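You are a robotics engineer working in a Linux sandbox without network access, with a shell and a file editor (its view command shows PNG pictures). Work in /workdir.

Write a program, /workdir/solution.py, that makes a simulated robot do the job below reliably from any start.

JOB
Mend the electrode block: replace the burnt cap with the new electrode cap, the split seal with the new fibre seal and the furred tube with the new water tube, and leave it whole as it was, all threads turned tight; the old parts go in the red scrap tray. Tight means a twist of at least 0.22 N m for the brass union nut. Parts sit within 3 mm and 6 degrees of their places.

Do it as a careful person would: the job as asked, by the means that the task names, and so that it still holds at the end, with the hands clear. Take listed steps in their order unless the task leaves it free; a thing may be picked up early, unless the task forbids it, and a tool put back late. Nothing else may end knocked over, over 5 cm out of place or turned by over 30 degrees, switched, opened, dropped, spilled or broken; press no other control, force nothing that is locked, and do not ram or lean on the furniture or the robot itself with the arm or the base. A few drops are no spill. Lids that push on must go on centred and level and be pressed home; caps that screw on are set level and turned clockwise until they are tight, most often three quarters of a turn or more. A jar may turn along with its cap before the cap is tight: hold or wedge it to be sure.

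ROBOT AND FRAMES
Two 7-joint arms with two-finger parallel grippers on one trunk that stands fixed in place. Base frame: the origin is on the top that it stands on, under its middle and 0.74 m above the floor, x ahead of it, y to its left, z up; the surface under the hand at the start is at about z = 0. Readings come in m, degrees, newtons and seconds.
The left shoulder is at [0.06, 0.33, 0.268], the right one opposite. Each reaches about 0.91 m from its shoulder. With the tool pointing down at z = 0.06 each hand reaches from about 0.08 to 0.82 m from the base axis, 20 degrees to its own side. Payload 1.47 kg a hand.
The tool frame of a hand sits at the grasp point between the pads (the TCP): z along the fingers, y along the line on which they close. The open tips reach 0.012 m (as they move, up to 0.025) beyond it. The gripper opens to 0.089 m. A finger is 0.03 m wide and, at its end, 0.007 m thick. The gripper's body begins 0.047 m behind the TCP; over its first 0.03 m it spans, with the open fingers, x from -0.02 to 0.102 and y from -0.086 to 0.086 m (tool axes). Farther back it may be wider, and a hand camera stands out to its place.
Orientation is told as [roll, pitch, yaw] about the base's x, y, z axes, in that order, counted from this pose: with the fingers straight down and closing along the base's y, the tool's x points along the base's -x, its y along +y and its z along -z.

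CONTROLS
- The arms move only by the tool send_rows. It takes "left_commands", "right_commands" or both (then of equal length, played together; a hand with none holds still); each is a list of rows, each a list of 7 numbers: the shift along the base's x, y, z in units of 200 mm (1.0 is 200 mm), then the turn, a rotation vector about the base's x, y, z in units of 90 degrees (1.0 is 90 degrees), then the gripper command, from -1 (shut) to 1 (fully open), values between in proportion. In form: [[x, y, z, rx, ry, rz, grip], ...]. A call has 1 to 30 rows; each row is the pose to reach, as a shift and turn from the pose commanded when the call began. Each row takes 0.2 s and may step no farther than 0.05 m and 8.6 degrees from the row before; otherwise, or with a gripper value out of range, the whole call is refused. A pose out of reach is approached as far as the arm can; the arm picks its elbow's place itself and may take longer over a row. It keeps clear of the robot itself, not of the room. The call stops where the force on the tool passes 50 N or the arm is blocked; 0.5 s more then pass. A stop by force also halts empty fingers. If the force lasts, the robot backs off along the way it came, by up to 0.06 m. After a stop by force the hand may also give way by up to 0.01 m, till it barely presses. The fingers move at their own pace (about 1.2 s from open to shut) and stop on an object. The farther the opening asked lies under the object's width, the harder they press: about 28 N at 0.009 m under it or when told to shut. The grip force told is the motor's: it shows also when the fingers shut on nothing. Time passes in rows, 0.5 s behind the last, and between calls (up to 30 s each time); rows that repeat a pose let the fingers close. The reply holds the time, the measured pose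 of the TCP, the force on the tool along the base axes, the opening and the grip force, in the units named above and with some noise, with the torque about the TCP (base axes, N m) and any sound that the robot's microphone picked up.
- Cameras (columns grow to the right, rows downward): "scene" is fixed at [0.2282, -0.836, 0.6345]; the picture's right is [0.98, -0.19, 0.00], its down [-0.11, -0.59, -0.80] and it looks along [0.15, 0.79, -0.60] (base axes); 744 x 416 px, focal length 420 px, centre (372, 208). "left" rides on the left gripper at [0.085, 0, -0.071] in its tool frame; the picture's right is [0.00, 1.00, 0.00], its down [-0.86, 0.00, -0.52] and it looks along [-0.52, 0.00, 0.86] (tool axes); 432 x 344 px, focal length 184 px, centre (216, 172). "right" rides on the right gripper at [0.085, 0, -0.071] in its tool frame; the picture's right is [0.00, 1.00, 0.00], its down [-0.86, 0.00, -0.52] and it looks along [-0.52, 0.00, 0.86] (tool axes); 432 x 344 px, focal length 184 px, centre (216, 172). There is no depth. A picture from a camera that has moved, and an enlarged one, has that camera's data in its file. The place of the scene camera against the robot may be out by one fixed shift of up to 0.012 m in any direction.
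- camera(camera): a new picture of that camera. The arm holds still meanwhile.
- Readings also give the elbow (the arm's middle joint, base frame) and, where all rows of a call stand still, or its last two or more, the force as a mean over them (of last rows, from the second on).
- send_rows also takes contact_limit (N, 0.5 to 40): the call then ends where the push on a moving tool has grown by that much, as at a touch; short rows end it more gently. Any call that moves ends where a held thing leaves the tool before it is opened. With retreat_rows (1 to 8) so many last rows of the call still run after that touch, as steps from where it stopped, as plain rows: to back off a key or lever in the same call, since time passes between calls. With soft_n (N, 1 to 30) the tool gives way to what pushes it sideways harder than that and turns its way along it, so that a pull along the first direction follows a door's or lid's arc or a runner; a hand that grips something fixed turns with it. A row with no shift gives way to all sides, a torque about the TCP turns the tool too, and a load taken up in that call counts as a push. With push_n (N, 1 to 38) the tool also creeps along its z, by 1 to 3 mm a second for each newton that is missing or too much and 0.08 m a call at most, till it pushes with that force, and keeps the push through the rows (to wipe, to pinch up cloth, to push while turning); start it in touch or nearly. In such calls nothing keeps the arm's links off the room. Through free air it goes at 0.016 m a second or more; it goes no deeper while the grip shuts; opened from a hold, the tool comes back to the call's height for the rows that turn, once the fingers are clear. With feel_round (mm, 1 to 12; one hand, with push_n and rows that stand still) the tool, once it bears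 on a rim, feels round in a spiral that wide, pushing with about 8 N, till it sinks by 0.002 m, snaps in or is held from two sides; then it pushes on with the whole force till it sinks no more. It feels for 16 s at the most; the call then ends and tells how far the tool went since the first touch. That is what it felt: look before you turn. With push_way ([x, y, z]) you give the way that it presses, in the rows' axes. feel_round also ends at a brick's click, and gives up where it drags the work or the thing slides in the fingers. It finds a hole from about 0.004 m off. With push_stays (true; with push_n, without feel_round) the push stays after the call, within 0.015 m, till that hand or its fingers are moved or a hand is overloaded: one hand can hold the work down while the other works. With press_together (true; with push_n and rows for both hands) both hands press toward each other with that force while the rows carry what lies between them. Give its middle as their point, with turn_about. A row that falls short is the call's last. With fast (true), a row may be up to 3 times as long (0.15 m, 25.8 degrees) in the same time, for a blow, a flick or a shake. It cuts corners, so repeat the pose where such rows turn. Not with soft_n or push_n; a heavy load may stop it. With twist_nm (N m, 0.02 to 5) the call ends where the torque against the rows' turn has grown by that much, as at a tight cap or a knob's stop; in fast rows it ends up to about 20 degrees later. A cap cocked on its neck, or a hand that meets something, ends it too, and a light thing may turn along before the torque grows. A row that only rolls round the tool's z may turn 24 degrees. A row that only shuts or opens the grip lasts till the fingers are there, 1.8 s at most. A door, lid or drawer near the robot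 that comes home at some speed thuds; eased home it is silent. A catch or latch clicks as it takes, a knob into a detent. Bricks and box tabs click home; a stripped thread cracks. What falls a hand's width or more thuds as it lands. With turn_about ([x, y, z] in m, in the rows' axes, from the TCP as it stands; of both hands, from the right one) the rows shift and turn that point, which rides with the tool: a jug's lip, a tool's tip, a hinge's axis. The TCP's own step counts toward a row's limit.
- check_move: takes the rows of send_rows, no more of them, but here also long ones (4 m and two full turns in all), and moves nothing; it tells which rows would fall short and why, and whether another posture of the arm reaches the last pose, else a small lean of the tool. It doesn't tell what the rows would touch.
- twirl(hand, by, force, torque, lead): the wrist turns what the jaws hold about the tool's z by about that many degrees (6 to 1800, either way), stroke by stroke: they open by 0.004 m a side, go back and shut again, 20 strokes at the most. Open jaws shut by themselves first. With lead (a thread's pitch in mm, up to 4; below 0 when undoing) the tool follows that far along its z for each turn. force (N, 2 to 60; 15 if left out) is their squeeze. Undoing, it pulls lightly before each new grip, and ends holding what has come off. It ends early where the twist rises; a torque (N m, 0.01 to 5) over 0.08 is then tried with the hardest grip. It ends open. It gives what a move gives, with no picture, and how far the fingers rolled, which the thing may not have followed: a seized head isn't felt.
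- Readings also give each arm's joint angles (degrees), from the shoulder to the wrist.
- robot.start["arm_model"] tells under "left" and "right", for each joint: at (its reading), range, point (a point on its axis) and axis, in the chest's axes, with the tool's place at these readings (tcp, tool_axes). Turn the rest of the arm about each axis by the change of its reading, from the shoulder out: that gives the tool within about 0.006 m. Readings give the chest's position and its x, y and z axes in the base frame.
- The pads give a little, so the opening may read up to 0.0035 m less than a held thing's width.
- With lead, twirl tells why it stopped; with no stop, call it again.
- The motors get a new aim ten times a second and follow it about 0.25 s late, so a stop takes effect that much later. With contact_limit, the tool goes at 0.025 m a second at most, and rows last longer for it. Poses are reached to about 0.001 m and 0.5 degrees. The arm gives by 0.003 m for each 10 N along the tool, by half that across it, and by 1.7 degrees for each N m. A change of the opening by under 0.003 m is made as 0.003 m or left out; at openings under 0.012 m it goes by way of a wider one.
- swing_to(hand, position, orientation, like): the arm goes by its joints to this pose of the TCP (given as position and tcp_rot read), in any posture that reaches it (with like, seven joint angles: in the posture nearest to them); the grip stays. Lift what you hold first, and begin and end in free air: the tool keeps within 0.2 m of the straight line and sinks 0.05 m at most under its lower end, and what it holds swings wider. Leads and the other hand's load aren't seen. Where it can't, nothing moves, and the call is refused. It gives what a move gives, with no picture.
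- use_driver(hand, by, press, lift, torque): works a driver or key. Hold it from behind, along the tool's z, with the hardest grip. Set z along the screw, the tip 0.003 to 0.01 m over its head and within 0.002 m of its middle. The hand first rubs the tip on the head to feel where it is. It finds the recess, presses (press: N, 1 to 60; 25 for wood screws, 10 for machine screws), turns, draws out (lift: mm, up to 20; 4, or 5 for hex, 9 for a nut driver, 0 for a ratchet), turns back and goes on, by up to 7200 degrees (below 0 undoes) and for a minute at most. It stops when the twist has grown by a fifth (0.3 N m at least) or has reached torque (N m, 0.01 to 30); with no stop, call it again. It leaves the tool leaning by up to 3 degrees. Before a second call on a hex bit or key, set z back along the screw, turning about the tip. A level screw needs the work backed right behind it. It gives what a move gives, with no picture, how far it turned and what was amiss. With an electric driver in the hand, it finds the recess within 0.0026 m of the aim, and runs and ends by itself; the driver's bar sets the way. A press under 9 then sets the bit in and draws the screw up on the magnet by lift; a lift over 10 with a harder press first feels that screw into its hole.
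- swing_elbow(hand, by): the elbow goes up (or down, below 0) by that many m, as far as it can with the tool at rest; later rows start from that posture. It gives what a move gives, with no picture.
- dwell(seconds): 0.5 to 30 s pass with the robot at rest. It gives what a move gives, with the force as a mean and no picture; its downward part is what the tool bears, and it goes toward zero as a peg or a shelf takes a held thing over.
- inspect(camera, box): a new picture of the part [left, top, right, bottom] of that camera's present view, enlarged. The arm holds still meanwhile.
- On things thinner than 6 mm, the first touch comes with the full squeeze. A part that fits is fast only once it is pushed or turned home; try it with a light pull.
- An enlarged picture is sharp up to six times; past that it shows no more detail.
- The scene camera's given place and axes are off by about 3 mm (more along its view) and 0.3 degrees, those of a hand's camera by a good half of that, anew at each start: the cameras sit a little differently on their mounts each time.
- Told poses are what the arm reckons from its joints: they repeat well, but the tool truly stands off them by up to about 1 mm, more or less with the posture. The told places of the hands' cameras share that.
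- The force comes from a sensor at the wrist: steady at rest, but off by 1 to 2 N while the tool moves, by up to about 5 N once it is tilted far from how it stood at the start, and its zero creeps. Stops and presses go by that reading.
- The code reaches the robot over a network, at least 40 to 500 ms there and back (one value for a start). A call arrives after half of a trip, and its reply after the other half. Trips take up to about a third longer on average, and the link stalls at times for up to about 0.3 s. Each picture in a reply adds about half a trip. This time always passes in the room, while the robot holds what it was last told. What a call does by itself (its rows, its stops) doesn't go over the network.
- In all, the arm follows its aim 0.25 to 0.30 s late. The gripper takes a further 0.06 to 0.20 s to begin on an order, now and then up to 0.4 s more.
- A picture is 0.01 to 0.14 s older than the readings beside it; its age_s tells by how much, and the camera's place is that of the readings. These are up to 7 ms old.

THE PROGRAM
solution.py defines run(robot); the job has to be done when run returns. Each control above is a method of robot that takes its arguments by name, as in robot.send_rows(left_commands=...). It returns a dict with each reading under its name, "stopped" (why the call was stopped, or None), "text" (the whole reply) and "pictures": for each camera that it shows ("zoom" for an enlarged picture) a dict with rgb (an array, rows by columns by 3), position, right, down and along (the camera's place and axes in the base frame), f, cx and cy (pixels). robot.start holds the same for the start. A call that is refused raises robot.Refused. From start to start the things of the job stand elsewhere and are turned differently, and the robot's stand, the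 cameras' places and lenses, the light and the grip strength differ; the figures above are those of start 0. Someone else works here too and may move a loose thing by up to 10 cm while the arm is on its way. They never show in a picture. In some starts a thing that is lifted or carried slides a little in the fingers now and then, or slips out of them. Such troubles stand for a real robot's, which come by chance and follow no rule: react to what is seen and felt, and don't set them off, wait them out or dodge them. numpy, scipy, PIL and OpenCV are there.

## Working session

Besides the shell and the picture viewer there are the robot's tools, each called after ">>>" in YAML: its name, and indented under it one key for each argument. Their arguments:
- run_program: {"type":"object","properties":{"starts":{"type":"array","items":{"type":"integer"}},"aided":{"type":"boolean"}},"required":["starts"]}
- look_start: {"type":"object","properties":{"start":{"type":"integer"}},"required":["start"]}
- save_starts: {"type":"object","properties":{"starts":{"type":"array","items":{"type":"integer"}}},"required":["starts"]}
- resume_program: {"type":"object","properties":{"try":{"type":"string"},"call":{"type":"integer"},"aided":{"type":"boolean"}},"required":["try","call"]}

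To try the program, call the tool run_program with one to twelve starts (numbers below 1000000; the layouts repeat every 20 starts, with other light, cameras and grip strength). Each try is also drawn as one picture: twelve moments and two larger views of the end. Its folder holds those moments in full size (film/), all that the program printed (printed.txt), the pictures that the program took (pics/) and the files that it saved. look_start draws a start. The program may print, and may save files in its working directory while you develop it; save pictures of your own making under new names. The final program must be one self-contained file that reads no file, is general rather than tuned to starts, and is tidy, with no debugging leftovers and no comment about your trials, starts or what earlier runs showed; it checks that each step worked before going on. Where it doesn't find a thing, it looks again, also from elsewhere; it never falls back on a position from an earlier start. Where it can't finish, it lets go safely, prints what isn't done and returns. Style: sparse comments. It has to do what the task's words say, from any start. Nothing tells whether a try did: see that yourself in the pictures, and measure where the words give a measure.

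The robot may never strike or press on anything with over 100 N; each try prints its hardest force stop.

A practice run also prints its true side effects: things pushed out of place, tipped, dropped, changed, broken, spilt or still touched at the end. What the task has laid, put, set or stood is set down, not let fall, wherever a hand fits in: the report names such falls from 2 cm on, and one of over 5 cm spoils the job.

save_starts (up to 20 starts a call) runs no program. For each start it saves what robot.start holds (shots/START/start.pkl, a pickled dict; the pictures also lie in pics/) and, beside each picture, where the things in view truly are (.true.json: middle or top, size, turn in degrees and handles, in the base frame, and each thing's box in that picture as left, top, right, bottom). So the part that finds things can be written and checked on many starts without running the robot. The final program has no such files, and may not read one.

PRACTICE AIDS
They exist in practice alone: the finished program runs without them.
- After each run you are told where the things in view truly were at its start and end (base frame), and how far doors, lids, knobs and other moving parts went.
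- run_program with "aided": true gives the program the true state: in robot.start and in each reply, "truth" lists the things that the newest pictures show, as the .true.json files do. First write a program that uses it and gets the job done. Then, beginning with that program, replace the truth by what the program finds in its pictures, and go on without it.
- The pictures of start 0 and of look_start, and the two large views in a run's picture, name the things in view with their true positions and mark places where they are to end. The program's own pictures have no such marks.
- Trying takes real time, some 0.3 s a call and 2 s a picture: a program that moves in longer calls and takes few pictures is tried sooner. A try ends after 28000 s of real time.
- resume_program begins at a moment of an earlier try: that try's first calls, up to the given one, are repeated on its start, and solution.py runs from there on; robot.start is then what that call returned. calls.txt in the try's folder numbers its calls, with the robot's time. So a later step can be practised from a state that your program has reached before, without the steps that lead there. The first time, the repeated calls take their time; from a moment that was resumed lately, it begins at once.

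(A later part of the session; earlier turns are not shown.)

```bash
cd /workdir && cat src/p4_work.py
```

```text
# Azimuth (outward) and distance from the shoulder, wrist angle and pitch.
LOOKOUTS = [(20, 0.30, 135, 15), (-45, 0.55, 0, 0), (-35, 0.34, -135, 10), (-55, 0.46, -135, 8), (-10, 0.44, 0, 0),
            (-65, 0.30, 0, 0), (-10, 0.30, 0, 0), (45, 0.30, 0, 0)]
TIP_OVER = 45


class Worker:
    """Finding, taking and placing things, with one arm at a time."""

    def __init__(self, robot):
        self.arms = self.left, self.right = Arm(robot, "left"), Arm(robot, "right")
        self.arm, self.bench, self.views = self.right, None, {}

    def swing(self, azimuth, radius, wrist, pitch=0.0, z=0.36):
        arm = self.arm
        p = at_height(arm.shoulder + radius * heading(arm.sign * azimuth), z)
        arm.swing(p, attitude(arm.yaw(p, wrist), pitch))

    def park(self):
        self.swing(65, 0.38, -120, z=0.33)

    def use(self, arm, spot=None):
        """Goes on with that arm, or with the other one if it alone reaches the spot."""
        if spot is not None and not arm.reaches(spot):
            arm = next((other for other in self.arms if other.reaches(spot)), arm)
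        if arm is not self.arm:
            self.park()
        self.arm = arm
        return arm

    def view_from(self, arm, lookout):
        self.use(arm)
        self.swing(*lookout)
        if not arm.held and arm.opening < FULL_OPENING:
            arm.jaws(FULL_OPENING)
        view = arm.look()
        view.earlier = self.views.get((arm, lookout))
        return view

    def look_round(self, arms):
        for lookouts in (LOOKOUTS[:3], LOOKOUTS[3:]):
            for arm, lookout in product(arms, lookouts):
                with suppress(Unreachable):
                    yield self.view_from(arm, lookout)

    def seek(self, find, name, views, arms):
        """The first find in these views, or else in new ones from all round."""
        for view in chain(list(views), self.look_round(arms)):
            for found in find(view):
                return found
        raise Trouble(f"the {name} was not found")

    def overlook(self, point):
        arm = self.arm
        reach = arm.radius(point)
        reach, wrist = (max(reach + 0.05, 0.23), 0) if reach < 0.3 else (min(reach - 0.05, 0.62), -135)
        p = at_height(arm.shoulder + reach * heading(arm.azimuth(point)), 0.22)
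        arm.travel(p, attitude(arm.yaw(p, wrist)))

    def survey(self):
        """Finds the block, the board and the tray. The pictures are kept, to show later what has changed."""
        for key in product(self.arms, LOOKOUTS[:3]):
            with suppress(Unreachable):
                self.views[key] = self.view_from(*key)
        views = list(self.views.values())[::-1]
        sockets = self.seek(find_sockets, "electrode block", views, self.arms)
        holes, small_holes = self.seek(find_board, "parts board", views, self.arms)
        self.bench = Bench(sockets, holes, small_holes, self.seek(find_tray, "scrap tray", views, self.arms[::-1]))
        log('bench', sockets[0] * 1000, holes[0] * 1000, small_holes[0] * 1000, self.bench.tray.middle * 1000)  # dev

    def both_sides(self, p, point, radius, turn=0):
        """Two enlarged views of a point from opposite sides, in which errors of height cancel."""
        arm = self.arm
        wrist = np.copysign(90, arm.wound())
        arm.travel(p, attitude(arm.yaw(p, wrist + turn)))
        view = arm.look(point, radius)
        arm.roll(-2 * arm.sign * wrist)
        return [view, arm.look(point, radius)]

    def calibrate(self, index):
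        """Learns how the hand's camera sits by viewing one electrode from two sides and two heights."""
        arm, socket = self.arm, self.bench.sockets[index]
        arm.opening = 0.06
        sightings = []
        for z in (0.24, 0.165):
            for view in self.both_sides(at_height(socket, z), socket + UP * 0.09, 0.05):
                axes = view.hand[1].T
                ways = [freedoms(np.diag([0.01, 0.01, 0.0003])), freedoms(-0.002 * axes, -0.004 * axes, view.eye)]
                sightings.append(Sighting(ELECTRODE, view, socket, UP, np.vstack(ways)))
        start = np.mean([search(s, 0.014, 2) for s in sightings], axis=0)
        amounts, quality = refine(sightings, start, (0.0012, 0.0012, 0.0008, *BLURS))
        log('calibrate', arm.side, socket * 1000 + amounts[:3] * [10, 10, .3], amounts[3:6] * 2, amounts[6:] * 0.23, round(quality, 2))  # dev
        if quality < 0.35:
            raise Trouble("the electrodes could not be measured")
        arm.mount = arm.mount + amounts[3:] * np.repeat([0.002, 0.004], 3)
        self.bench.sockets += amounts[:3] * [0.01, 0.01, 0]

    def measure_socket(self, index):
        socket = self.bench.sockets[index]
        self.arm.opening = 0.054
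        fit = locate(ELECTRODE, self.both_sides(at_height(socket, 0.165), socket + UP * 0.087, 0.053), socket, UP, lift=0.001)
        if fit.quality < 0.3:
            raise Trouble("an electrode could not be measured")
        self.bench.correct(index, fit.origin)

    def crowding(self, p, R, opening):
        """How tight a pose is; with a leaning tool the wrist, the forearm and any strain count too."""
        limbs = self.arm.limbs(p, R) if R[2, 2] > -0.94 else []
        return self.bench.crowding(p, R, opening, limbs or []) + 5 * (limbs is None)

    def stance(self, point, cost, up=-UP):
        """The attitude of least cost in which the hand can work at the point, with the tool's way up pointing up."""
        arm = self.arm

        def option(wrist):
            R = arm.lean(point) @ attitude(arm.yaw(point, wrist)) @ aligning(up, -UP)
            if not arm.held:
                R = aligning(R[:, 1], unit(R[:, 1] * [1, 1, 0])) @ R
            reach = arm.radius(point - 0.2 * R[:, 2])
            strain = max(NEAR - reach, reach - FAR, 0) * 50 + max(abs(wrist) - 135, 0) / 50
            return cost(R) + strain + abs(wrist + 120) / 1000, wrist, R
        widest = 160 if arm.held or NEAR - 0.02 < arm.radius(point) < FAR + 0.01 else 30
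        return min(map(option, range(-widest, widest + 1, 5)))[2]

    def peer(self, point):
        """Brings the empty hand over the point, turned to where it has most room."""
        self.hover(point, self.stance(point, lambda R: self.crowding(point - R[:, 2] * 0.025, R, self.arm.opening)))

    def hover(self, tips, R):
        arm, p = self.arm, tips - R[:, 2] * 0.085
        if R[2, 2] > -0.8 > arm.R[2, 2]:
            arm.travel(arm.aloft(p), attitude(angles(R)[0]))
        arm.travel(p, R)

    def picture(self, shape, origin, axis, margin):
        return self.arm.look(origin + axis * (shape.low + shape.high) / 2, shape.radius + 0.35 * (shape.high - shape.low) + margin)

    def sidelong(self, point, yaw, within):
        """Whether there is room to come at the point with the tool leaning far over."""
        R = attitude(yaw, TIP_OVER)
        p = at_height(point, max(point[2], 0.012))
        return all(self.crowding(p - back * R[:, 2], R, 0.054) < within for back in (0.02, 0.085))

    def clearing(self, taker):
        """A new spot and an attitude in which to set the held part down, such that the taker can go on with it."""
        arm = self.arm
        foot, up = arm.rest()
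        spots = sorted(self.bench.free_spots({arm, taker})[::3], key=lambda spot: abs(apart(spot, arm.p) - 0.08))
        for (now, later), spot, wrist in product([(0.02, 0.02), (0.3, 0.3), (0.3, np.inf)], spots, range(-135, 136, 15)):
            R = attitude(arm.yaw(spot, wrist)) @ aligning(up, -UP)
            axis = R @ arm.grasp[1]
            yaw = bearing(axis) if axis[2] > -0.8 else arm.yaw(spot, wrist)
            if self.crowding(spot - R @ foot, R, 0.05) < now and (
                    axis[2] > 0.8 or taker is not arm or all(self.sidelong(spot, yaw + off, later) for off in (0, -12, 12))):
                return spot, R
        raise Trouble("there is no room to stand a part up")

    def attack(self, part):
        """The attitude in which to take the part as it lies: leaning far over where it can be stood up from there."""
        arm, bench, axis = self.arm, self.bench, part.axis
        arm.opening = part.width + 0.016
        if axis[2] < 0.8 and not part.worn and not part.missed:
            yaws = bearing(axis) + np.arange(0, 360, 15 if axis[2] < -0.8 else 180 if part.kind.reversible else 360)
            for yaw in sorted(yaws, key=lambda yaw: abs(abs(arm.wrist(part.origin, yaw)) - 100)):
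                if self.sidelong(part.middle(), yaw, 0.5):
                    return attitude(yaw, TIP_OVER)
        across = bench.inward if part.kind is SEAL and abs(part.origin[2] - BAR_TOP) < 0.003 else axis

        def cost(R):
            tips, opening = bench.foothold(part, R)
            shallow = max(part.bite(tips, R) - part.hold()[2] + 0.007 * (axis[2] < 0.8), 0)
            return (self.crowding(tips - R[:, 2] * tip_reach(part.width), R, opening) + 500 * shallow - 50 * opening
                    + 30 * (R[:, 1] @ across) ** 2 + sum(3 * (R[:, 1] @ way) ** 16 for way in part.missed))
        R = self.stance(part.hold(), cost)
        if (part.worn or axis[2] < 0.8) and not bench.fixes(part):
            leaning = [self.stance(part.hold(), cost, unit(np.array([x, 0, -1]))) for x in (-0.45, 0.45)]
            R = min([R] + leaning, key=lambda other: cost(other) + 0.5 * (other is not R))
        return R

    def approach(self, part):
        """Brings the open hand before the part, in another way if the first is out of reach."""
        R = self.attack(part)
        try:
            self.hover(part.hold(), R)
        except Unreachable:
            part.missed.append(R[:, 1])
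            R = self.attack(part)
            self.hover(part.hold(), R)
        return R

    def confirm(self, part, origin, axis=UP):
        """Looks closely for the part in about this pose; gives the attitude in which to grip it, or None."""
        floor = min(self.bench.level(origin), origin[2] + 0.033) if axis[2] > 0.99 else self.bench.rim(part, origin, axis)
        guess = copy(part)
        for _ in range(2):
            guess.origin, guess.axis = origin, axis
            R = self.approach(guess)
            view = self.picture(part.shape, origin, axis, 0.012)
            fit = locate(part.shape, [view], origin, axis, floor - 0.001)
            body = part.shape.body(fit.origin, fit.axis)
            log('   colour', part.name, round(view.share(part.colour, body[body[:, 2] > floor]), 2))  # dev
            if fit.quality < 0.35 or view.share(part.colour, body[body[:, 2] > floor]) < 0.4:
                return None
            if apart(fit.origin, origin) < 0.005:
                part.origin, part.axis = fit.origin, fit.axis
                return R
            origin, axis = fit.origin, fit.axis

    def leads(self, part):
        """Where the part may be: where it was last, wherever something like it shows, and where it would be hidden."""
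        bench, views = self.bench, list(self.views.values())
        last = part.middle() if part.origin is not None else next(iter(part.places), None)
        nooks = [bench.behind(along, 0.055) for along in np.linspace(-0.14, 0.14, 6)]

        def nearest(spots):
            return sorted(spots, key=lambda spot: spot[0] if last is None else apart(spot, last))
        if last is not None:
            views, nooks = [], nooks + [last + 0.055 * heading(degrees) for degrees in range(0, 360, 60)]
            yield last
            with suppress(Unreachable):
                self.overlook(last)
                views.append(self.arm.look(at_height(last, bench.level(last)), 0.12))
        for view in chain(views, self.look_round(sorted(self.arms, key=lambda arm: arm is not self.arm))):
            yield from nearest(bench.patches(view, part))
        yield from nearest(nooks)

    def examine(self, part, spot, turn):
        """Looks for the part near the spot, however it lies; gives the attitude in which to grip it, or None."""
        self.arm.opening, spot = 0.06, at_height(spot, self.bench.level(spot) + part.shape.radius)
        if apart(spot, self.bench.tray.middle) < 0.13:
            self.overlook(self.bench.tray.middle)
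            self.bench.move_tray(next(find_tray(self.arm.look()), self.bench.tray))
        fit = self.bench.recognise(part, self.both_sides(self.arm.aloft(spot), spot, 0.045 + part.shape.high / 2, turn), spot)
        R = fit and self.confirm(part, fit.origin, fit.axis)
        if R is None and fit and fit.quality > 0.76:  # Something may hide it from the close view.
            part.origin, part.axis = fit.origin, fit.axis
            R = self.approach(part)
        return R

    def find(self, part, arm):
        """Tries the places where the part should stand, then those where it may lie; gives the attitude to grip it in."""
        for turn in (0, 45):
            examined = []
            for count, spot in enumerate(chain(part.places, self.leads(part))):
                if any(apart(spot, other) < 0.025 for other in examined):
                    continue
                self.use(arm, spot)
                with suppress(Unreachable):
                    if count < len(part.places):
                        R = self.confirm(part, spot)
                    else:
                        examined.append(spot)
                        R = self.examine(part, spot, turn)
                    if R is not None:
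                        return R
        raise Missing(f"the {part.name} was not found")

    def fetch(self, part, arm):
        """Takes the part up, wherever it is by now; a good one that has fallen over is first stood up again."""
        self.bench.loose.discard(part)
        for _ in range(8):
            if not self.arm.held:
                self.grip(part, self.find(part, arm))
            if self.arm is arm and (part.worn or not part.fallen):
                return
            spot, way = self.clearing(arm)
            self.lower(spot, lambda R: 100 * np.sum((R - way) ** 2))
            self.let_go(spot)
        raise Trouble(f"the {part.name} could not be stood up")

    def rake(self, part):
        """Rolls or drags the part away from what it lies against, with the fingers shut."""
        arm, (off, distance, shift) = self.arm, self.bench.way_out(part)
        away, clear = unit(shift), max(0.017 - max(distance - 0.002, part.shape.radius), 0)
        tips = at_height(part.middle(), part.top()) + off * clear + 0.003 * (away - off * (away @ off))
        arm.opening = 0
        R = self.stance(tips, lambda R: self.crowding(tips - R[:, 2] * tip_reach(0), R, 0) + 30 * (R[:, 1] @ off) ** 2)
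        self.hover(tips, R)
        left = np.linalg.norm(shift) + abs(np.cross(part.axis, shift)[2])  # What rolls goes half as far as the finger.
        for stroke in np.trim_zeros(np.diff(np.minimum([0, 0.006, 0.018, 0.042], left))):
            arm.move(tips - R[:, 2] * tip_reach(0) + UP * 0.007, step=0.005, contact_limit=6)
            arm.feel(-UP * 0.01, 2.5, step=0.002)
            stopped = arm.move(arm.p + away * stroke, step=0.001, push_n=3, push_way=[0, 0, -1], contact_limit=7)
            log('NOTE', 'rake', part.name, part.middle() * 1000, off, shift * 1000, stroke, (arm.p + R[:, 2] * tip_reach(0)) * 1000, arm.force, stopped)  # dev
            arm.move(arm.p + UP * 0.01, step=0.005)
            if stopped:
                break

    def grip(self, part, R):
        arm, bench, reach = self.arm, self.bench, R[:, 2] * tip_reach(part.width)
        tips, opening = bench.foothold(part, R)
        needed = max(part.middle()[2], part.hold()[2], bench.level(part.middle()) + 0.002)
        needed += part.width / 8 if abs(part.axis[2]) < 0.8 else 0.001
        if part.bite(tips, R) > needed:
            self.rake(part)
            raise Trouble(f"the {part.name} lay too close to a wall")
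        p, arm.opening = tips - reach, opening
        part.missed.append(R[:, 1])
        over = p + UP * (max(part.top(), TRAY_RIM) - tips[2] + 0.008 + 0.015 * abs(R[2, 0]))
        if (any(arm.move(goal, R, step=0.005, contact_limit=6) for goal in (over, p))
                and arm.p[2] > p[2] + 0.003 and part.bite(arm.p + reach, R) > needed):
            if len(part.missed) > 1 and not bench.fixes(part):
                self.hover(part.hold(), R)
                self.rake(part)
            raise Trouble(f"the fingers met something at the {part.name}")
        arm.settle(at_height(p, arm.p[2]) if arm.stop else p, R, within=0.0006)
        if part.kind is SEAL and (len(part.missed) > 1 or tips[2] > part.hold()[2] + 0.0005):
            arm.feel(-UP * 0.0015, 2.5, step=0.0005)
        arm.jaws(part.kind.squeeze)
        log('grip', part.name, arm.width, arm.squeeze, part.axis, angles(R))  # dev
        if not arm.grips(part):
            arm.jaws(opening)
            raise Trouble(f"the {part.name} was not between the fingers")
        axis = unit(arm.R.T @ part.axis * [1, 0, 1])
        origin = arm.R.T @ (part.hold() - arm.p) * [1, 0, 1] - axis * (part.axis @ (part.hold() - part.origin))
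        if part.kind.reversible and axis[2] > 0:
            origin, axis = origin + axis * part.shape.high, -axis
        arm.held, arm.grasp, part.fallen = part, (origin, axis), part.axis[2] < 0.8
        part.places = [] if part.fallen else [part.origin]
        arm.move(arm.p + (part.axis if bench.rim(part, part.origin, part.axis) > 0 else UP) * 0.02, step=0.005)
        part.missed = []

    def regard(self):
        """Measures how the held part sits in the fingers; it may have slid down or swung."""
        arm, part = self.arm, self.arm.held
        origin, axis = arm.p + arm.R @ arm.grasp[0], arm.R @ arm.grasp[1]
        view = self.picture(part.shape, origin - UP * 0.004, axis, 0.01)
        x, y, z = arm.R.T
        guesses = [(0, 0.0005), (0.004, 0.0005), (0.008, 0.0005), (0.012, 0.0005), (0, 0.004), (0.006, 0.004)]
        guesses += [(slid, 0.0005) for slid in np.arange(0.016, part.shape.high - part.kind.grip, 0.004)]
        fits = []
        for slid, loose in guesses:
            if slid > 0.012 and max(fit.quality for fit in fits) > 0.45:
                break
            ways = freedoms([0.003 * UP, loose * x, 0.0005 * y], [0.05 * y, 0.01 * x], arm.p + 0.016 * z)
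            sighting = Sighting(part.shape, view, origin - UP * slid, axis, ways[[0, 3, 1, 2, 4]])
            amounts, quality = refine([sighting], search(sighting, 0.003, 2 if loose < 0.001 else 3))
            fits.append(Fit(*sighting.pose(amounts), quality - 0.05 * (slid > 0) - 0.08 * (loose > 0.001)))
        fit = max(fits, key=lambda fit: fit.quality)
        log('regard', part.name, 'was', arm.grasp[0] * 1000, np.degrees(arm.grasp[1][:2]), 'seen', arm.R.T @ (fit.origin - arm.p) * 1000, np.degrees(arm.R.T @ fit.axis)[:2], 'q', np.array([f.quality for f in fits]))  # dev
        if np.linalg.norm(fit.origin - origin) > 0.0025 or fit.quality < 0.45: log('NOTE', 'slid', part.name, arm.R.T @ (fit.origin - origin) * 1000, np.degrees(arm.R.T @ fit.axis)[:2], round(fit.quality, 2))  # dev
        if fit.quality > 0.35:
            arm.grasp = arm.R.T @ (fit.origin - arm.p), arm.R.T @ fit.axis

    def underside(self):
        return self.arm.p + self.arm.R @ self.arm.rest()[0]

    def carry(self, point, height, wish=lambda R: 0.0):
        """Brings the held part to that height over the point, ready to be set down."""
        arm = self.arm
        foot, up = arm.rest()
        R = self.stance(point, lambda R: self.crowding(point - R @ foot, R, arm.held.width + 0.012) + wish(R), up)
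        arm.travel(point + UP * height - R @ foot, R)

    def let_go(self, place):
        arm, part = self.arm, self.arm.held
        arm.held = None
        part.follow(arm)
        part.places = [place] if part.axis[2] > 0.9 else []
        arm.jaws(part.width + 0.012)

    def insert(self, seat, entry, slack=0.003):
        """Lowers the held part into its seat; where it catches, it is eased in, then felt in, then looked at anew."""
        arm, part = self.arm, self.arm.held
        part.places.append(seat)
        aids = [] if part.kind is SEAL else [dict(force=6, rows=2, feel_round=4)]
        if part.kind not in (SEAL, TUBE):
            aids.insert(0, dict(force=8, soft_n=1))
        for _ in range(3):
            self.carry(seat, entry + 0.014)
            self.regard()
            R = aligning(arm.R @ arm.grasp[1], UP) @ arm.R
            arm.settle(seat + UP * entry, R, arm.grasp[0])
            arm.feel(-UP * (entry + 0.004), 2.5)
            for aid in [None] + aids:
                if aid:
                    arm.press(**aid)
                log('insert', part.name, aid, (self.underside() - seat) * 1000)  # dev
                if self.underside()[2] - seat[2] < slack:
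                    return self.let_go(seat)
            arm.move(arm.p + UP * (seat[2] + entry + 0.005 - self.underside()[2]), step=0.005)
        raise Trouble(f"the {part.name} did not go in")

    def lower(self, spot, wish=lambda R: 0.0):
        """Brings the held part down until it rests."""
        arm = self.arm
        self.carry(spot, 0.022, wish)
        touched = arm.feel(-UP * 0.022, 2.5, step=0.004) or arm.feel(-UP * 0.012, 2.5, step=0.002)
        if abs(self.underside()[2] - spot[2]) > 0.0025: log('NOTE', 'lowered', arm.held.name, touched, (self.underside() - spot) * 1000)  # dev
        log('lower', arm.held.name, touched, (self.underside() - spot) * 1000)  # dev
        if not touched and self.underside()[2] > spot[2]:
            raise Trouble(f"the {arm.held.name} could not be set down")

    def set_aside(self):
        part, spot = self.arm.held, min(self.bench.free_spots([self.arm]), key=lambda spot: apart(spot, self.arm.p))
        self.lower(spot)
        self.let_go(spot)
        self.bench.loose.add(part)

    def persist(self, step, tries=3):
        for left in reversed(range(tries)):
            try:
                return step()
            except Trouble as trouble:
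                if not left or isinstance(trouble, Missing):
                    raise
                print(f"Trying again: {trouble}.")

    def catch(self, part):
        """After a slip the fingers shut again. They keep a part that they caught in the air, and open otherwise."""
        arm = self.arm
        part.follow(arm)
        arm.call("dwell", seconds=1.5)
        log('SLIP', part.name, part.origin * 1000, arm.width, arm.squeeze)  # dev
        arm.look()  # dev
        if arm.grips(part) and all(apart(place, part.origin) > 0.005 for place in part.places):
            arm.held = part
            return self.regard()
        part.places = [place for place in part.places if apart(place, part.origin) < 0.03]
        arm.jaws(part.width + 0.012)

    def transfer(self, part, arm, deliver):
        """Takes the part and delivers it; one that is lost is found again, one that is held badly is taken anew."""
        def attempt():
            try:
                try:
                    self.fetch(part, arm)
                    deliver()
                finally:
                    if self.arm.held:
                        self.set_aside()
                        part.places = []
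            except Slipped:
                self.catch(part)
                raise
        self.persist(attempt, 10)
```

```bash
cd /workdir && cat src/p3_find.py
```

```text
class Colour(namedtuple("Colour", "hue spread saturation value")):
    """A range of colours, with the table taken as white."""

    def __call__(self, hsv):
        hue, saturation, value = np.moveaxis(hsv, -1, 0)
        return ((np.abs(wrap(hue - self.hue)) <= self.spread) & (self.saturation[0] <= saturation)
                & (saturation <= self.saturation[1]) & (self.value[0] <= value) & (value <= self.value[1]))


COPPER = Colour(20, 8, (0.36, 1), (0.45, 9))
BRASS = Colour(39, 8, (0.55, 1), (0.35, 9))
RED = Colour(0, 9, (0.5, 1), (0.4, 9))
SHADED_RED = RED._replace(value=(0.12, 9))
BLUE = Colour(220, 15, (0.3, 1), (0.25, 9))
BURNT = Colour(15, 25, (0.12, 0.6), (0.05, 0.6))
BROWN = Colour(15, 11, (0.24, 0.62), (0.22, 0.78))
OLIVE = Colour(40, 13, (0.28, 0.68), (0.15, 0.78))
STEEL = Colour(0, 180, (0, 0.22), (0.3, 9))

SOCKET_PITCH, HOLE_PITCH = 0.07, 0.06
BOARD_TOP, BAR_TOP, HOLE_FLOOR, TRAY_RIM, TRAY_FLOOR = 0.018, 0.026, 0.006, 0.036, 0.004
TRAY_SIZE = 0.162, 0.122


def rows_of_four(points, pitch, slack):
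    """Evenly spaced rows among the points, each from left to right."""
    for a, b in combinations(sorted(points, key=lambda p: -p[1]), 2):
        if abs(apart(a, b) - 3 * pitch) < 1.5 * slack:
            row = np.array([min(points, key=lambda p: apart(p, a + (b - a) * t)) for t in np.arange(4) / 3])
            even = row.mean(axis=0) + np.outer(np.arange(4) - 1.5, unit(b - a)) * pitch
            if np.abs(row - even).max() < slack:
                yield even


def find_sockets(view):
    nuts = [b.middle for b in view.blobs(BRASS(view.hsv), 0.069) if 0.026 < b.length < 0.07 and b.width > 0.012]
    for row in rows_of_four(nuts, SOCKET_PITCH, 0.01):
        if np.sum(COPPER(view.sample(view.hsv, view.project(row + UP * 0.03)[None]))) >= 3:
            yield row * [1, 1, 0]


def shade(view):
    """The brightness of each pixel against that of its surroundings."""
    grey = view.tones[..., 0]
    return grey / (cv2.medianBlur(grey.astype(np.uint8), 31) + 1.0)


def find_board(view):
    """The parts board's row of big holes, and its small holes with the least empty one first."""
    shades = shade(view)
    holes = [b.middle for b in view.blobs((shades < 0.66) & (view.hsv[..., 1] < 0.35), BOARD_TOP)
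             if 0.015 < b.width and b.length < 0.028]
    darkest = ndimage.minimum_filter(shades, 3)
    for row in rows_of_four(holes, HOLE_PITCH, 0.004):
        inward = np.cross(UP, row[1] - row[0])
        sides = [(view.sample(darkest, view.project(small)[None])[0], small) for small in (row + inward, row - inward)]
        dark, small = min(sides, key=lambda side: np.sort(side[0])[1])
        if np.sort(dark)[1] < 0.8 and view.shows(small).all():
            yield row, small[np.argsort(-dark)]


def find_tray(view):
    red = cv2.morphologyEx(RED(view.hsv).astype(np.uint8), cv2.MORPH_CLOSE, np.ones((3, 3)))
    for blob in view.blobs(red, TRAY_RIM - 0.004):
        if -0.012 < blob.length - TRAY_SIZE[0] < 0.035 and -0.012 < blob.width - TRAY_SIZE[1] < 0.035:
            yield blob


class Part:
    """Origin is the middle of its lower end, places are where it may stand, missed the ways in which a grip failed."""

    def __init__(self, name, kind, colour, places=(), worn=False):
        self.name, self.kind, self.colour, self.places, self.worn = name, kind, colour, list(places), worn
        self.shape, self.width = kind.shape, kind.width
        self.origin, self.axis, self.fallen, self.missed = None, UP, False, []

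    def middle(self):
        return self.origin + self.axis * self.shape.high / 2

    def top(self):
        return self.middle()[2] + self.shape.depth(-self.axis)

    def hold(self):
        """The point of its axis by which it is taken."""
        return self.origin + self.axis * self.kind.grip if self.axis[2] > 0.8 else self.middle()

    def bite(self, tips, R):
        """The height down to which the pads cover it."""
        return tips[2] - min(0.016, self.shape.high / 2) * abs(R[2, 0])

    def follow(self, arm):
        self.origin, self.axis = arm.p + arm.R @ arm.grasp[0], arm.R @ arm.grasp[1]

    def solid(self):
        return self.middle(), bearing(self.axis), np.hypot(*self.axis[:2]) * self.shape.high / 2, 0, self.shape.radius, self.top()


class Bench:
    """What stands on the table, as rounded boxes: middle, heading, half length, half width, rounding and top."""

    def __init__(self, sockets, holes, small_holes, tray):
        self.sockets, self.holes, self.small_holes, self.tray = sockets, holes, small_holes, tray
        self.inward = unit(small_holes.mean(axis=0) - holes.mean(axis=0))
        self.loose, self.open, self.measured = set(), None, set()

    def correct(self, index, place):
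        """Takes in the measured place of a socket; those not yet measured move into line with it."""
        self.sockets[index] = place
        self.measured.add(index)
        first, last = min(self.measured), max(self.measured)
        if first < last:
            step = unit((self.sockets[last] - self.sockets[first]) * [1, 1, 0]) * SOCKET_PITCH
            for other in {0, 1, 2, 3} - self.measured:
                self.sockets[other] = place + step * (other - index)

    def shift_board(self, shift):
        self.holes, self.small_holes = self.holes + shift, self.small_holes + shift

    def move_tray(self, tray):
        """Takes in the place of the tray; if it has been moved, so has what lies in it."""
        turn = turned(UP * np.radians(wrap(2 * (tray.heading - self.tray.heading)) / 2))
        for part in self.loose:
            if part.worn and apart(tray.middle, self.tray.middle) > 0.01:
                part.origin, part.axis = tray.middle + turn @ (part.origin - self.tray.middle), turn @ part.axis
        self.tray = tray

    def behind(self, along, back):
        """A point counted from the middle of the block."""
        row = unit(self.sockets[0] - self.sockets[3])
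        return self.sockets.mean(axis=0) + row * along + np.cross(row, UP) * back

    def floors(self):
        row, inward = bearing(self.sockets[0] - self.sockets[3]), bearing(self.inward)
        return [(self.behind(0, -0.008), row, 0.163, 0.054, 0, 0.012), (self.behind(0, 0), row, 0.137, 0.03, 0, 0.046),
                (self.holes.mean(axis=0) + 0.09 * self.inward, inward, 0.125, 0.12, 0, BOARD_TOP),
                (self.tray.middle, self.tray.heading, TRAY_SIZE[0] / 2, TRAY_SIZE[1] / 2, 0, TRAY_FLOOR),
                *((hole + 0.18 * self.inward, inward, 0.018, 0.006, 0.003, BAR_TOP) for hole in self.holes),
                *((socket, 0, 0, 0, 0.015, SEAL.seat) for socket in self.sockets)]

    def walls(self):
        sides = [(self.tray.heading + 90 * k, TRAY_SIZE[k % 2] / 2, TRAY_SIZE[1 - k % 2] / 2) for k in range(4)]
        return [(self.tray.middle + heading(along) * out, along + 90, half, 0, 0.003, TRAY_RIM) for along, out, half in sides]

    def obstacles(self):
        solids = [(self.behind(along, 0.044), 0, 0.008, 0, 0.008, 0.038) for along in (-0.06, 0.06)]
        solids += [(np.zeros(3), 0, 0, 0, 0.03, 1.0), (np.zeros(3), 0, 0, 0, 0.06, 0.05)]
        solids += [(socket, 0, 0, 0, *size) for index, socket in enumerate(self.sockets) if index != self.open
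                   for size in ((0.019, 0.076), (0.01, 0.128))]
        return solids + self.walls() + [part.solid() for part in self.loose]

    @staticmethod
    def aside(points, solid):
        middle, along, length, width, rounding, _ = solid
        local = np.abs((points - middle) @ np.transpose([heading(along), heading(along + 90)]))
        return np.maximum(np.linalg.norm(np.maximum(local - [length, width], 0), axis=-1) - rounding, 0)

    def level(self, points):
        """The height of what a thing would rest on here."""
        return np.max([floor[5] * (self.aside(points, floor) == 0) for floor in self.floors()], axis=0)

    def distances(self, points):
        """From each point to each solid."""
        return np.stack([np.hypot(self.aside(points, solid), np.maximum(points[..., 2] - solid[5], 0))
                         for solid in self.floors() + self.obstacles()], axis=-1)

    def crowding(self, p, R, opening, limbs):
        """How close the hand and the limbs come to things, the table and the signs that lean at the back."""
        tip, side = tip_reach(opening), opening / 2
        balls = np.array([(x, y * s, z, r) for s in (-1, 1) for x, y, z, r in (
            (-0.01, side + 0.004, tip - 0.005, 0.005), (0.01, side + 0.004, tip - 0.005, 0.005),
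            (0, side + 0.008, tip - 0.028, 0.012), (0, side + 0.016, -0.025, 0.018), (0, side + 0.02, -0.06, 0.024),
            (0, 0.02, -0.095, 0.04), (0.08, 0.006, -0.071, 0.025), (0, 0, -0.16, 0.05), (0, 0, -0.25, 0.055))])
        middles, sizes = np.hsplit(np.vstack([np.c_[p + balls[:, :3] @ R.T, balls[:, 3]], *limbs]), [3])
        back = max(self.sockets[:, 0].max() + 0.11, p[0] + 0.035) + 0.4 * middles[:, 2] - middles[:, 0]
        room = np.c_[self.distances(middles), back, middles[:, 2] + 0.017] - sizes
        return np.sum(np.maximum(0.02 - room, 0) ** 2) / 0.02 ** 2

    def foothold(self, part, R):
        """Where the fingertips go to grip the part, and how far apart.

        Beside a step or a thing they move over, open less widely, or else end higher.
        """
        aim, along, overs = part.hold(), R[:, 0], [0, 0.005, -0.005, 0.009, -0.009]
        others = [solid for solid in self.obstacles() if self.aside(aim, solid) > 0]
        if part.axis[2] < 0.8:
            aim = aim + R[:, 2] * ([-0.005, -0.005, 0.007] if part.shape.high > 0.04 else 0.007)
        if abs(part.axis[2]) < 0.8 and part.kind is TUBE:
            along, overs = part.axis, [0, 0.007, -0.007, 0.015, -0.015]
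        if abs(part.axis[2]) < 0.8 and part.kind is SHANK:  # The pads must stay off its collar.
            along, overs = part.axis, [0.008, 0.016] if R[:, 2] @ part.axis > 0.2 else [0, 0.008, 0.016]
        options = []
        for gap, over in product((0.008, 0.003 + 0.015 * abs(R[:, 1] @ part.axis)), overs):
            span = part.width / 2 + gap + 0.007
            section = [(y, 0) for y in np.linspace(-span, span, 15)]
            section += [(side * (span + back / 4), -back) for side, back in product((-1, 1), (0.006, 0.012, 0.024, 0.036))]
            fingers = np.array([(x, y, z) for x, (y, z) in product(np.linspace(-0.016, 0.016, 7), section)])
            tips = aim + unit(along * [1, 1, 0]) * over
            points, beside = tips + fingers @ R.T, np.abs(fingers[:, 1]) > part.width / 2 + 0.002
            levels = np.max([self.level(points) * beside] + [s[5] * (self.aside(points, s) < 0.001) for s in others], axis=0)
            rise = max(0, *(levels + 0.0004 - points[:, 2]))
            options.append((rise + abs(over) / 4 + 0.002 * (gap != 0.008), tips + UP * rise, part.width + 2 * gap))
            if options[0][0] < 0.001:
                break
        return min(options, key=lambda option: option[0])[1:]

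    def way_out(self, part):
        """The way off the nearest wall, the distance from it, and the shift that gives the part more room."""
        top, ways = at_height(part.middle(), part.top()), [heading(degrees) for degrees in range(0, 360, 5)]
        solids = [solid for solid in self.floors() + self.obstacles() if solid[5] > part.middle()[2]]
        nearest = min(solids, key=lambda solid: self.aside(top, solid) + (solid[5] < top[2]))

        def gain(shift):
            room = self.room(top + np.outer(np.linspace(0, 1, 5), shift), solids)
            return room[-1] + 3 * room.min() - 0.5 * abs(shift @ part.axis)
        return (max(ways, key=lambda way: self.aside(top + 0.002 * way, nearest)), self.aside(top, nearest),
                max((way * length for way, length in product(ways, (0.006, 0.011, 0.016, 0.021))), key=gain))

    def fixes(self, part):
        """Whether the part stands in a socket or in a hole of the board."""
        return part.axis[2] > 0.8 and apart(part.origin, np.vstack([self.sockets, self.holes, self.small_holes])).min() < 0.006

    def rim(self, part, origin, axis):
        """The height under which a tube is hidden if it leans in the open socket."""
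        inside = self.open is not None and apart(origin, self.sockets[self.open]) < 0.018 and 0.04 < origin[2] < 0.058
        return SEAL.seat + SEAL.shape.high if part.kind is TUBE and inside and axis[2] > 0.6 else -1.0

    def room(self, spots, solids):
        return np.min([self.aside(spots, solid) for solid in solids], axis=0)

    def free_spots(self, arms):
        """The spots with most room on the bare table within easy reach of the arms."""
        x, y = np.meshgrid(np.arange(0.15, self.sockets[:, 0].min() - 0.02, 0.012), np.arange(-0.3, 0.55, 0.012))
        spots = np.c_[x.ravel(), y.ravel(), 0 * x.ravel()]
        for arm in arms:
            spots = spots[arm.reaches(spots) & (np.abs(arm.radius(spots) - 0.45) < 0.21)]
        room = self.room(spots, self.floors() + self.obstacles())
        return spots[room >= min(0.055, 0.8 * room.max())]

    def tray_spot(self, arm):
        """A free spot in the tray, on its far side if the near one is hard to reach."""
        middle, along = at_height(self.tray.middle, TRAY_FLOOR), self.tray.heading
        spots = np.array([middle + heading(along) * a + heading(along + 90) * b
                          for a in np.linspace(-0.05, 0.05, 21) for b in np.linspace(-0.03, 0.03, 13)])
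        reach = arm.radius(spots)
        return spots[np.argmax(20 * np.minimum(self.room(spots, self.obstacles()), 0.042) + reach + 4 * np.minimum(reach, NEAR))]

    def patches(self, view, part):
        """Where something of the part's colour and size lies; with an earlier view to go by, something new."""
        mask = part.colour(view.hsv)
        if view.earlier:
            mask &= view.changed()
        elif part.colour is STEEL:
            mask &= np.abs(shade(view) - 1) > 0.15
        mask = cv2.morphologyEx(mask.astype(np.uint8), cv2.MORPH_CLOSE, np.ones((3, 3)))
        size, found = np.hypot(part.shape.high, 2 * part.shape.radius), []
        for blob in view.blobs(mask, 0.02):
            sight = np.outer(np.linspace(0.3, -0.02, 81), unit(view.eye - blob.middle)) + blob.middle
            blocked = (self.distances(sight).min(axis=1) == 0) | (sight[:, 2] < 0.004)
            spot = sight[max(np.argmax(blocked) - 2, 0)] if blocked.any() else sight[-1]
            if (0.3 * size < blob.length < 1.7 * size and view.shows(spot) and self.room(spot, self.obstacles()) > 0.002
                    and -0.03 < spot[0] < self.sockets[:, 0].max() + 0.24 and abs(spot[1]) < 0.8):
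                found.append(spot)
        return found

    def recognise(self, part, views, spot):
        """The pose near the spot that best explains the views: standing, lying, upside down or caught on a socket."""
        shape, steps = part.shape, np.arange(-3, 3.1, 0.2)
        grid = np.array([(x, y, 0, 0, 0, 0) for x in steps for y in steps])
        headings = np.arange(0, 180 if part.kind.reversible else 360, 6 if shape.high > 0.04 else 15)
        tilted = [unit(UP + 0.5 * heading(degrees)) for degrees in range(0, 360, 45)]
        axes = [UP, *([] if part.kind.reversible else [-UP]), *tilted, *map(heading, headings)]

        def sightings(middle, axis):
            ways, origin = freedoms(0.01 * np.eye(3), 0.2 * np.eye(3), middle), middle - axis * shape.high / 2
            return [Sighting(shape, view, origin, axis, ways, self.rim(part, origin, axis)) for view in views]

        def best(middle, axis, amounts):
            pair = sightings(middle, axis)
            scores = np.mean([s.likeness(amounts, part.colour) for s in pair], axis=0)
            origin, axis = pair[0].pose(amounts[np.argmax(scores)])
            return scores.max(), origin + axis * shape.high / 2, axis
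        spots = spot + 0.01 * grid[:, :3]
        free = self.room(spots, self.obstacles()) > 0.003
        levels = self.level(spots)
        found = [best(at_height(spot, z + shape.depth(axis)), axis, grid[free & (levels == z)])
                 for z in set(levels[free]) for axis in axes]
        for kind, z in ((NUT, 0.125), (TUBE, 0.072)):
            found += [best(at_height(socket, z), axis, grid / 3) for socket, axis in product(self.sockets, tilted)
                      if part.kind is kind and apart(socket, spot) < 0.04]
        random = np.random.default_rng(0)
        for spread in (0.8, 0.4, 0.2):
            found = [best(middle, axis, np.vstack([np.zeros(6), random.normal(0, spread, (900, 6)) * [0.4, 0.4, 0.5, 1, 1, 1]]))
                     for _, middle, axis in sorted(found, key=lambda f: -f[0])[:8]]
        fits = []
        for score, middle, axis in found:
            pair = sightings(middle, axis)
            with suppress(Trouble):
                amounts, quality = refine(pair, np.zeros(6), (0.0008, *BLURS))
                body = shape.body(*pair[0].pose(amounts))
                body = body[body[:, 2] > pair[0].floor]
                sunk = np.mean(body[:, 2] < self.level(body) - 0.003)
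                afloat = min(self.distances(body).min(), body[:, 2].min()) > 0.004
                log('  hyp', round(quality, 2), round(score, 2), round(sunk, 2), afloat, pair[0].pose(amounts)[1])  # dev
                if quality > 0.3 and sunk < 0.15 and np.mean([view.share(part.colour, body) for view in views]) > 0.45:
                    fits.append(Fit(*pair[0].pose(amounts), (quality + score) / 2 - 0.1 * afloat))
        fit = max(fits, key=lambda fit: fit.quality, default=None)
        log('recognise', part.name, spot * 1000, fit and (fit.origin * 1000, fit.axis, fit.quality))  # dev
        if fit and fit.quality > 0.73:
            return self.stood(shape, fit) if abs(fit.axis[2]) > 0.99 else fit

    def stood(self, shape, fit):
        """Sets a nearly upright fit straight, and down onto a surface that it is just above."""
        axis = UP * np.sign(fit.axis[2])
        gaps = fit.origin[2] + min(axis[2], 0) * shape.high - self.level(shape.body(fit.origin, axis))
        return fit._replace(origin=fit.origin - UP * np.max(gaps[gaps < 0.003], initial=0), axis=axis)
```

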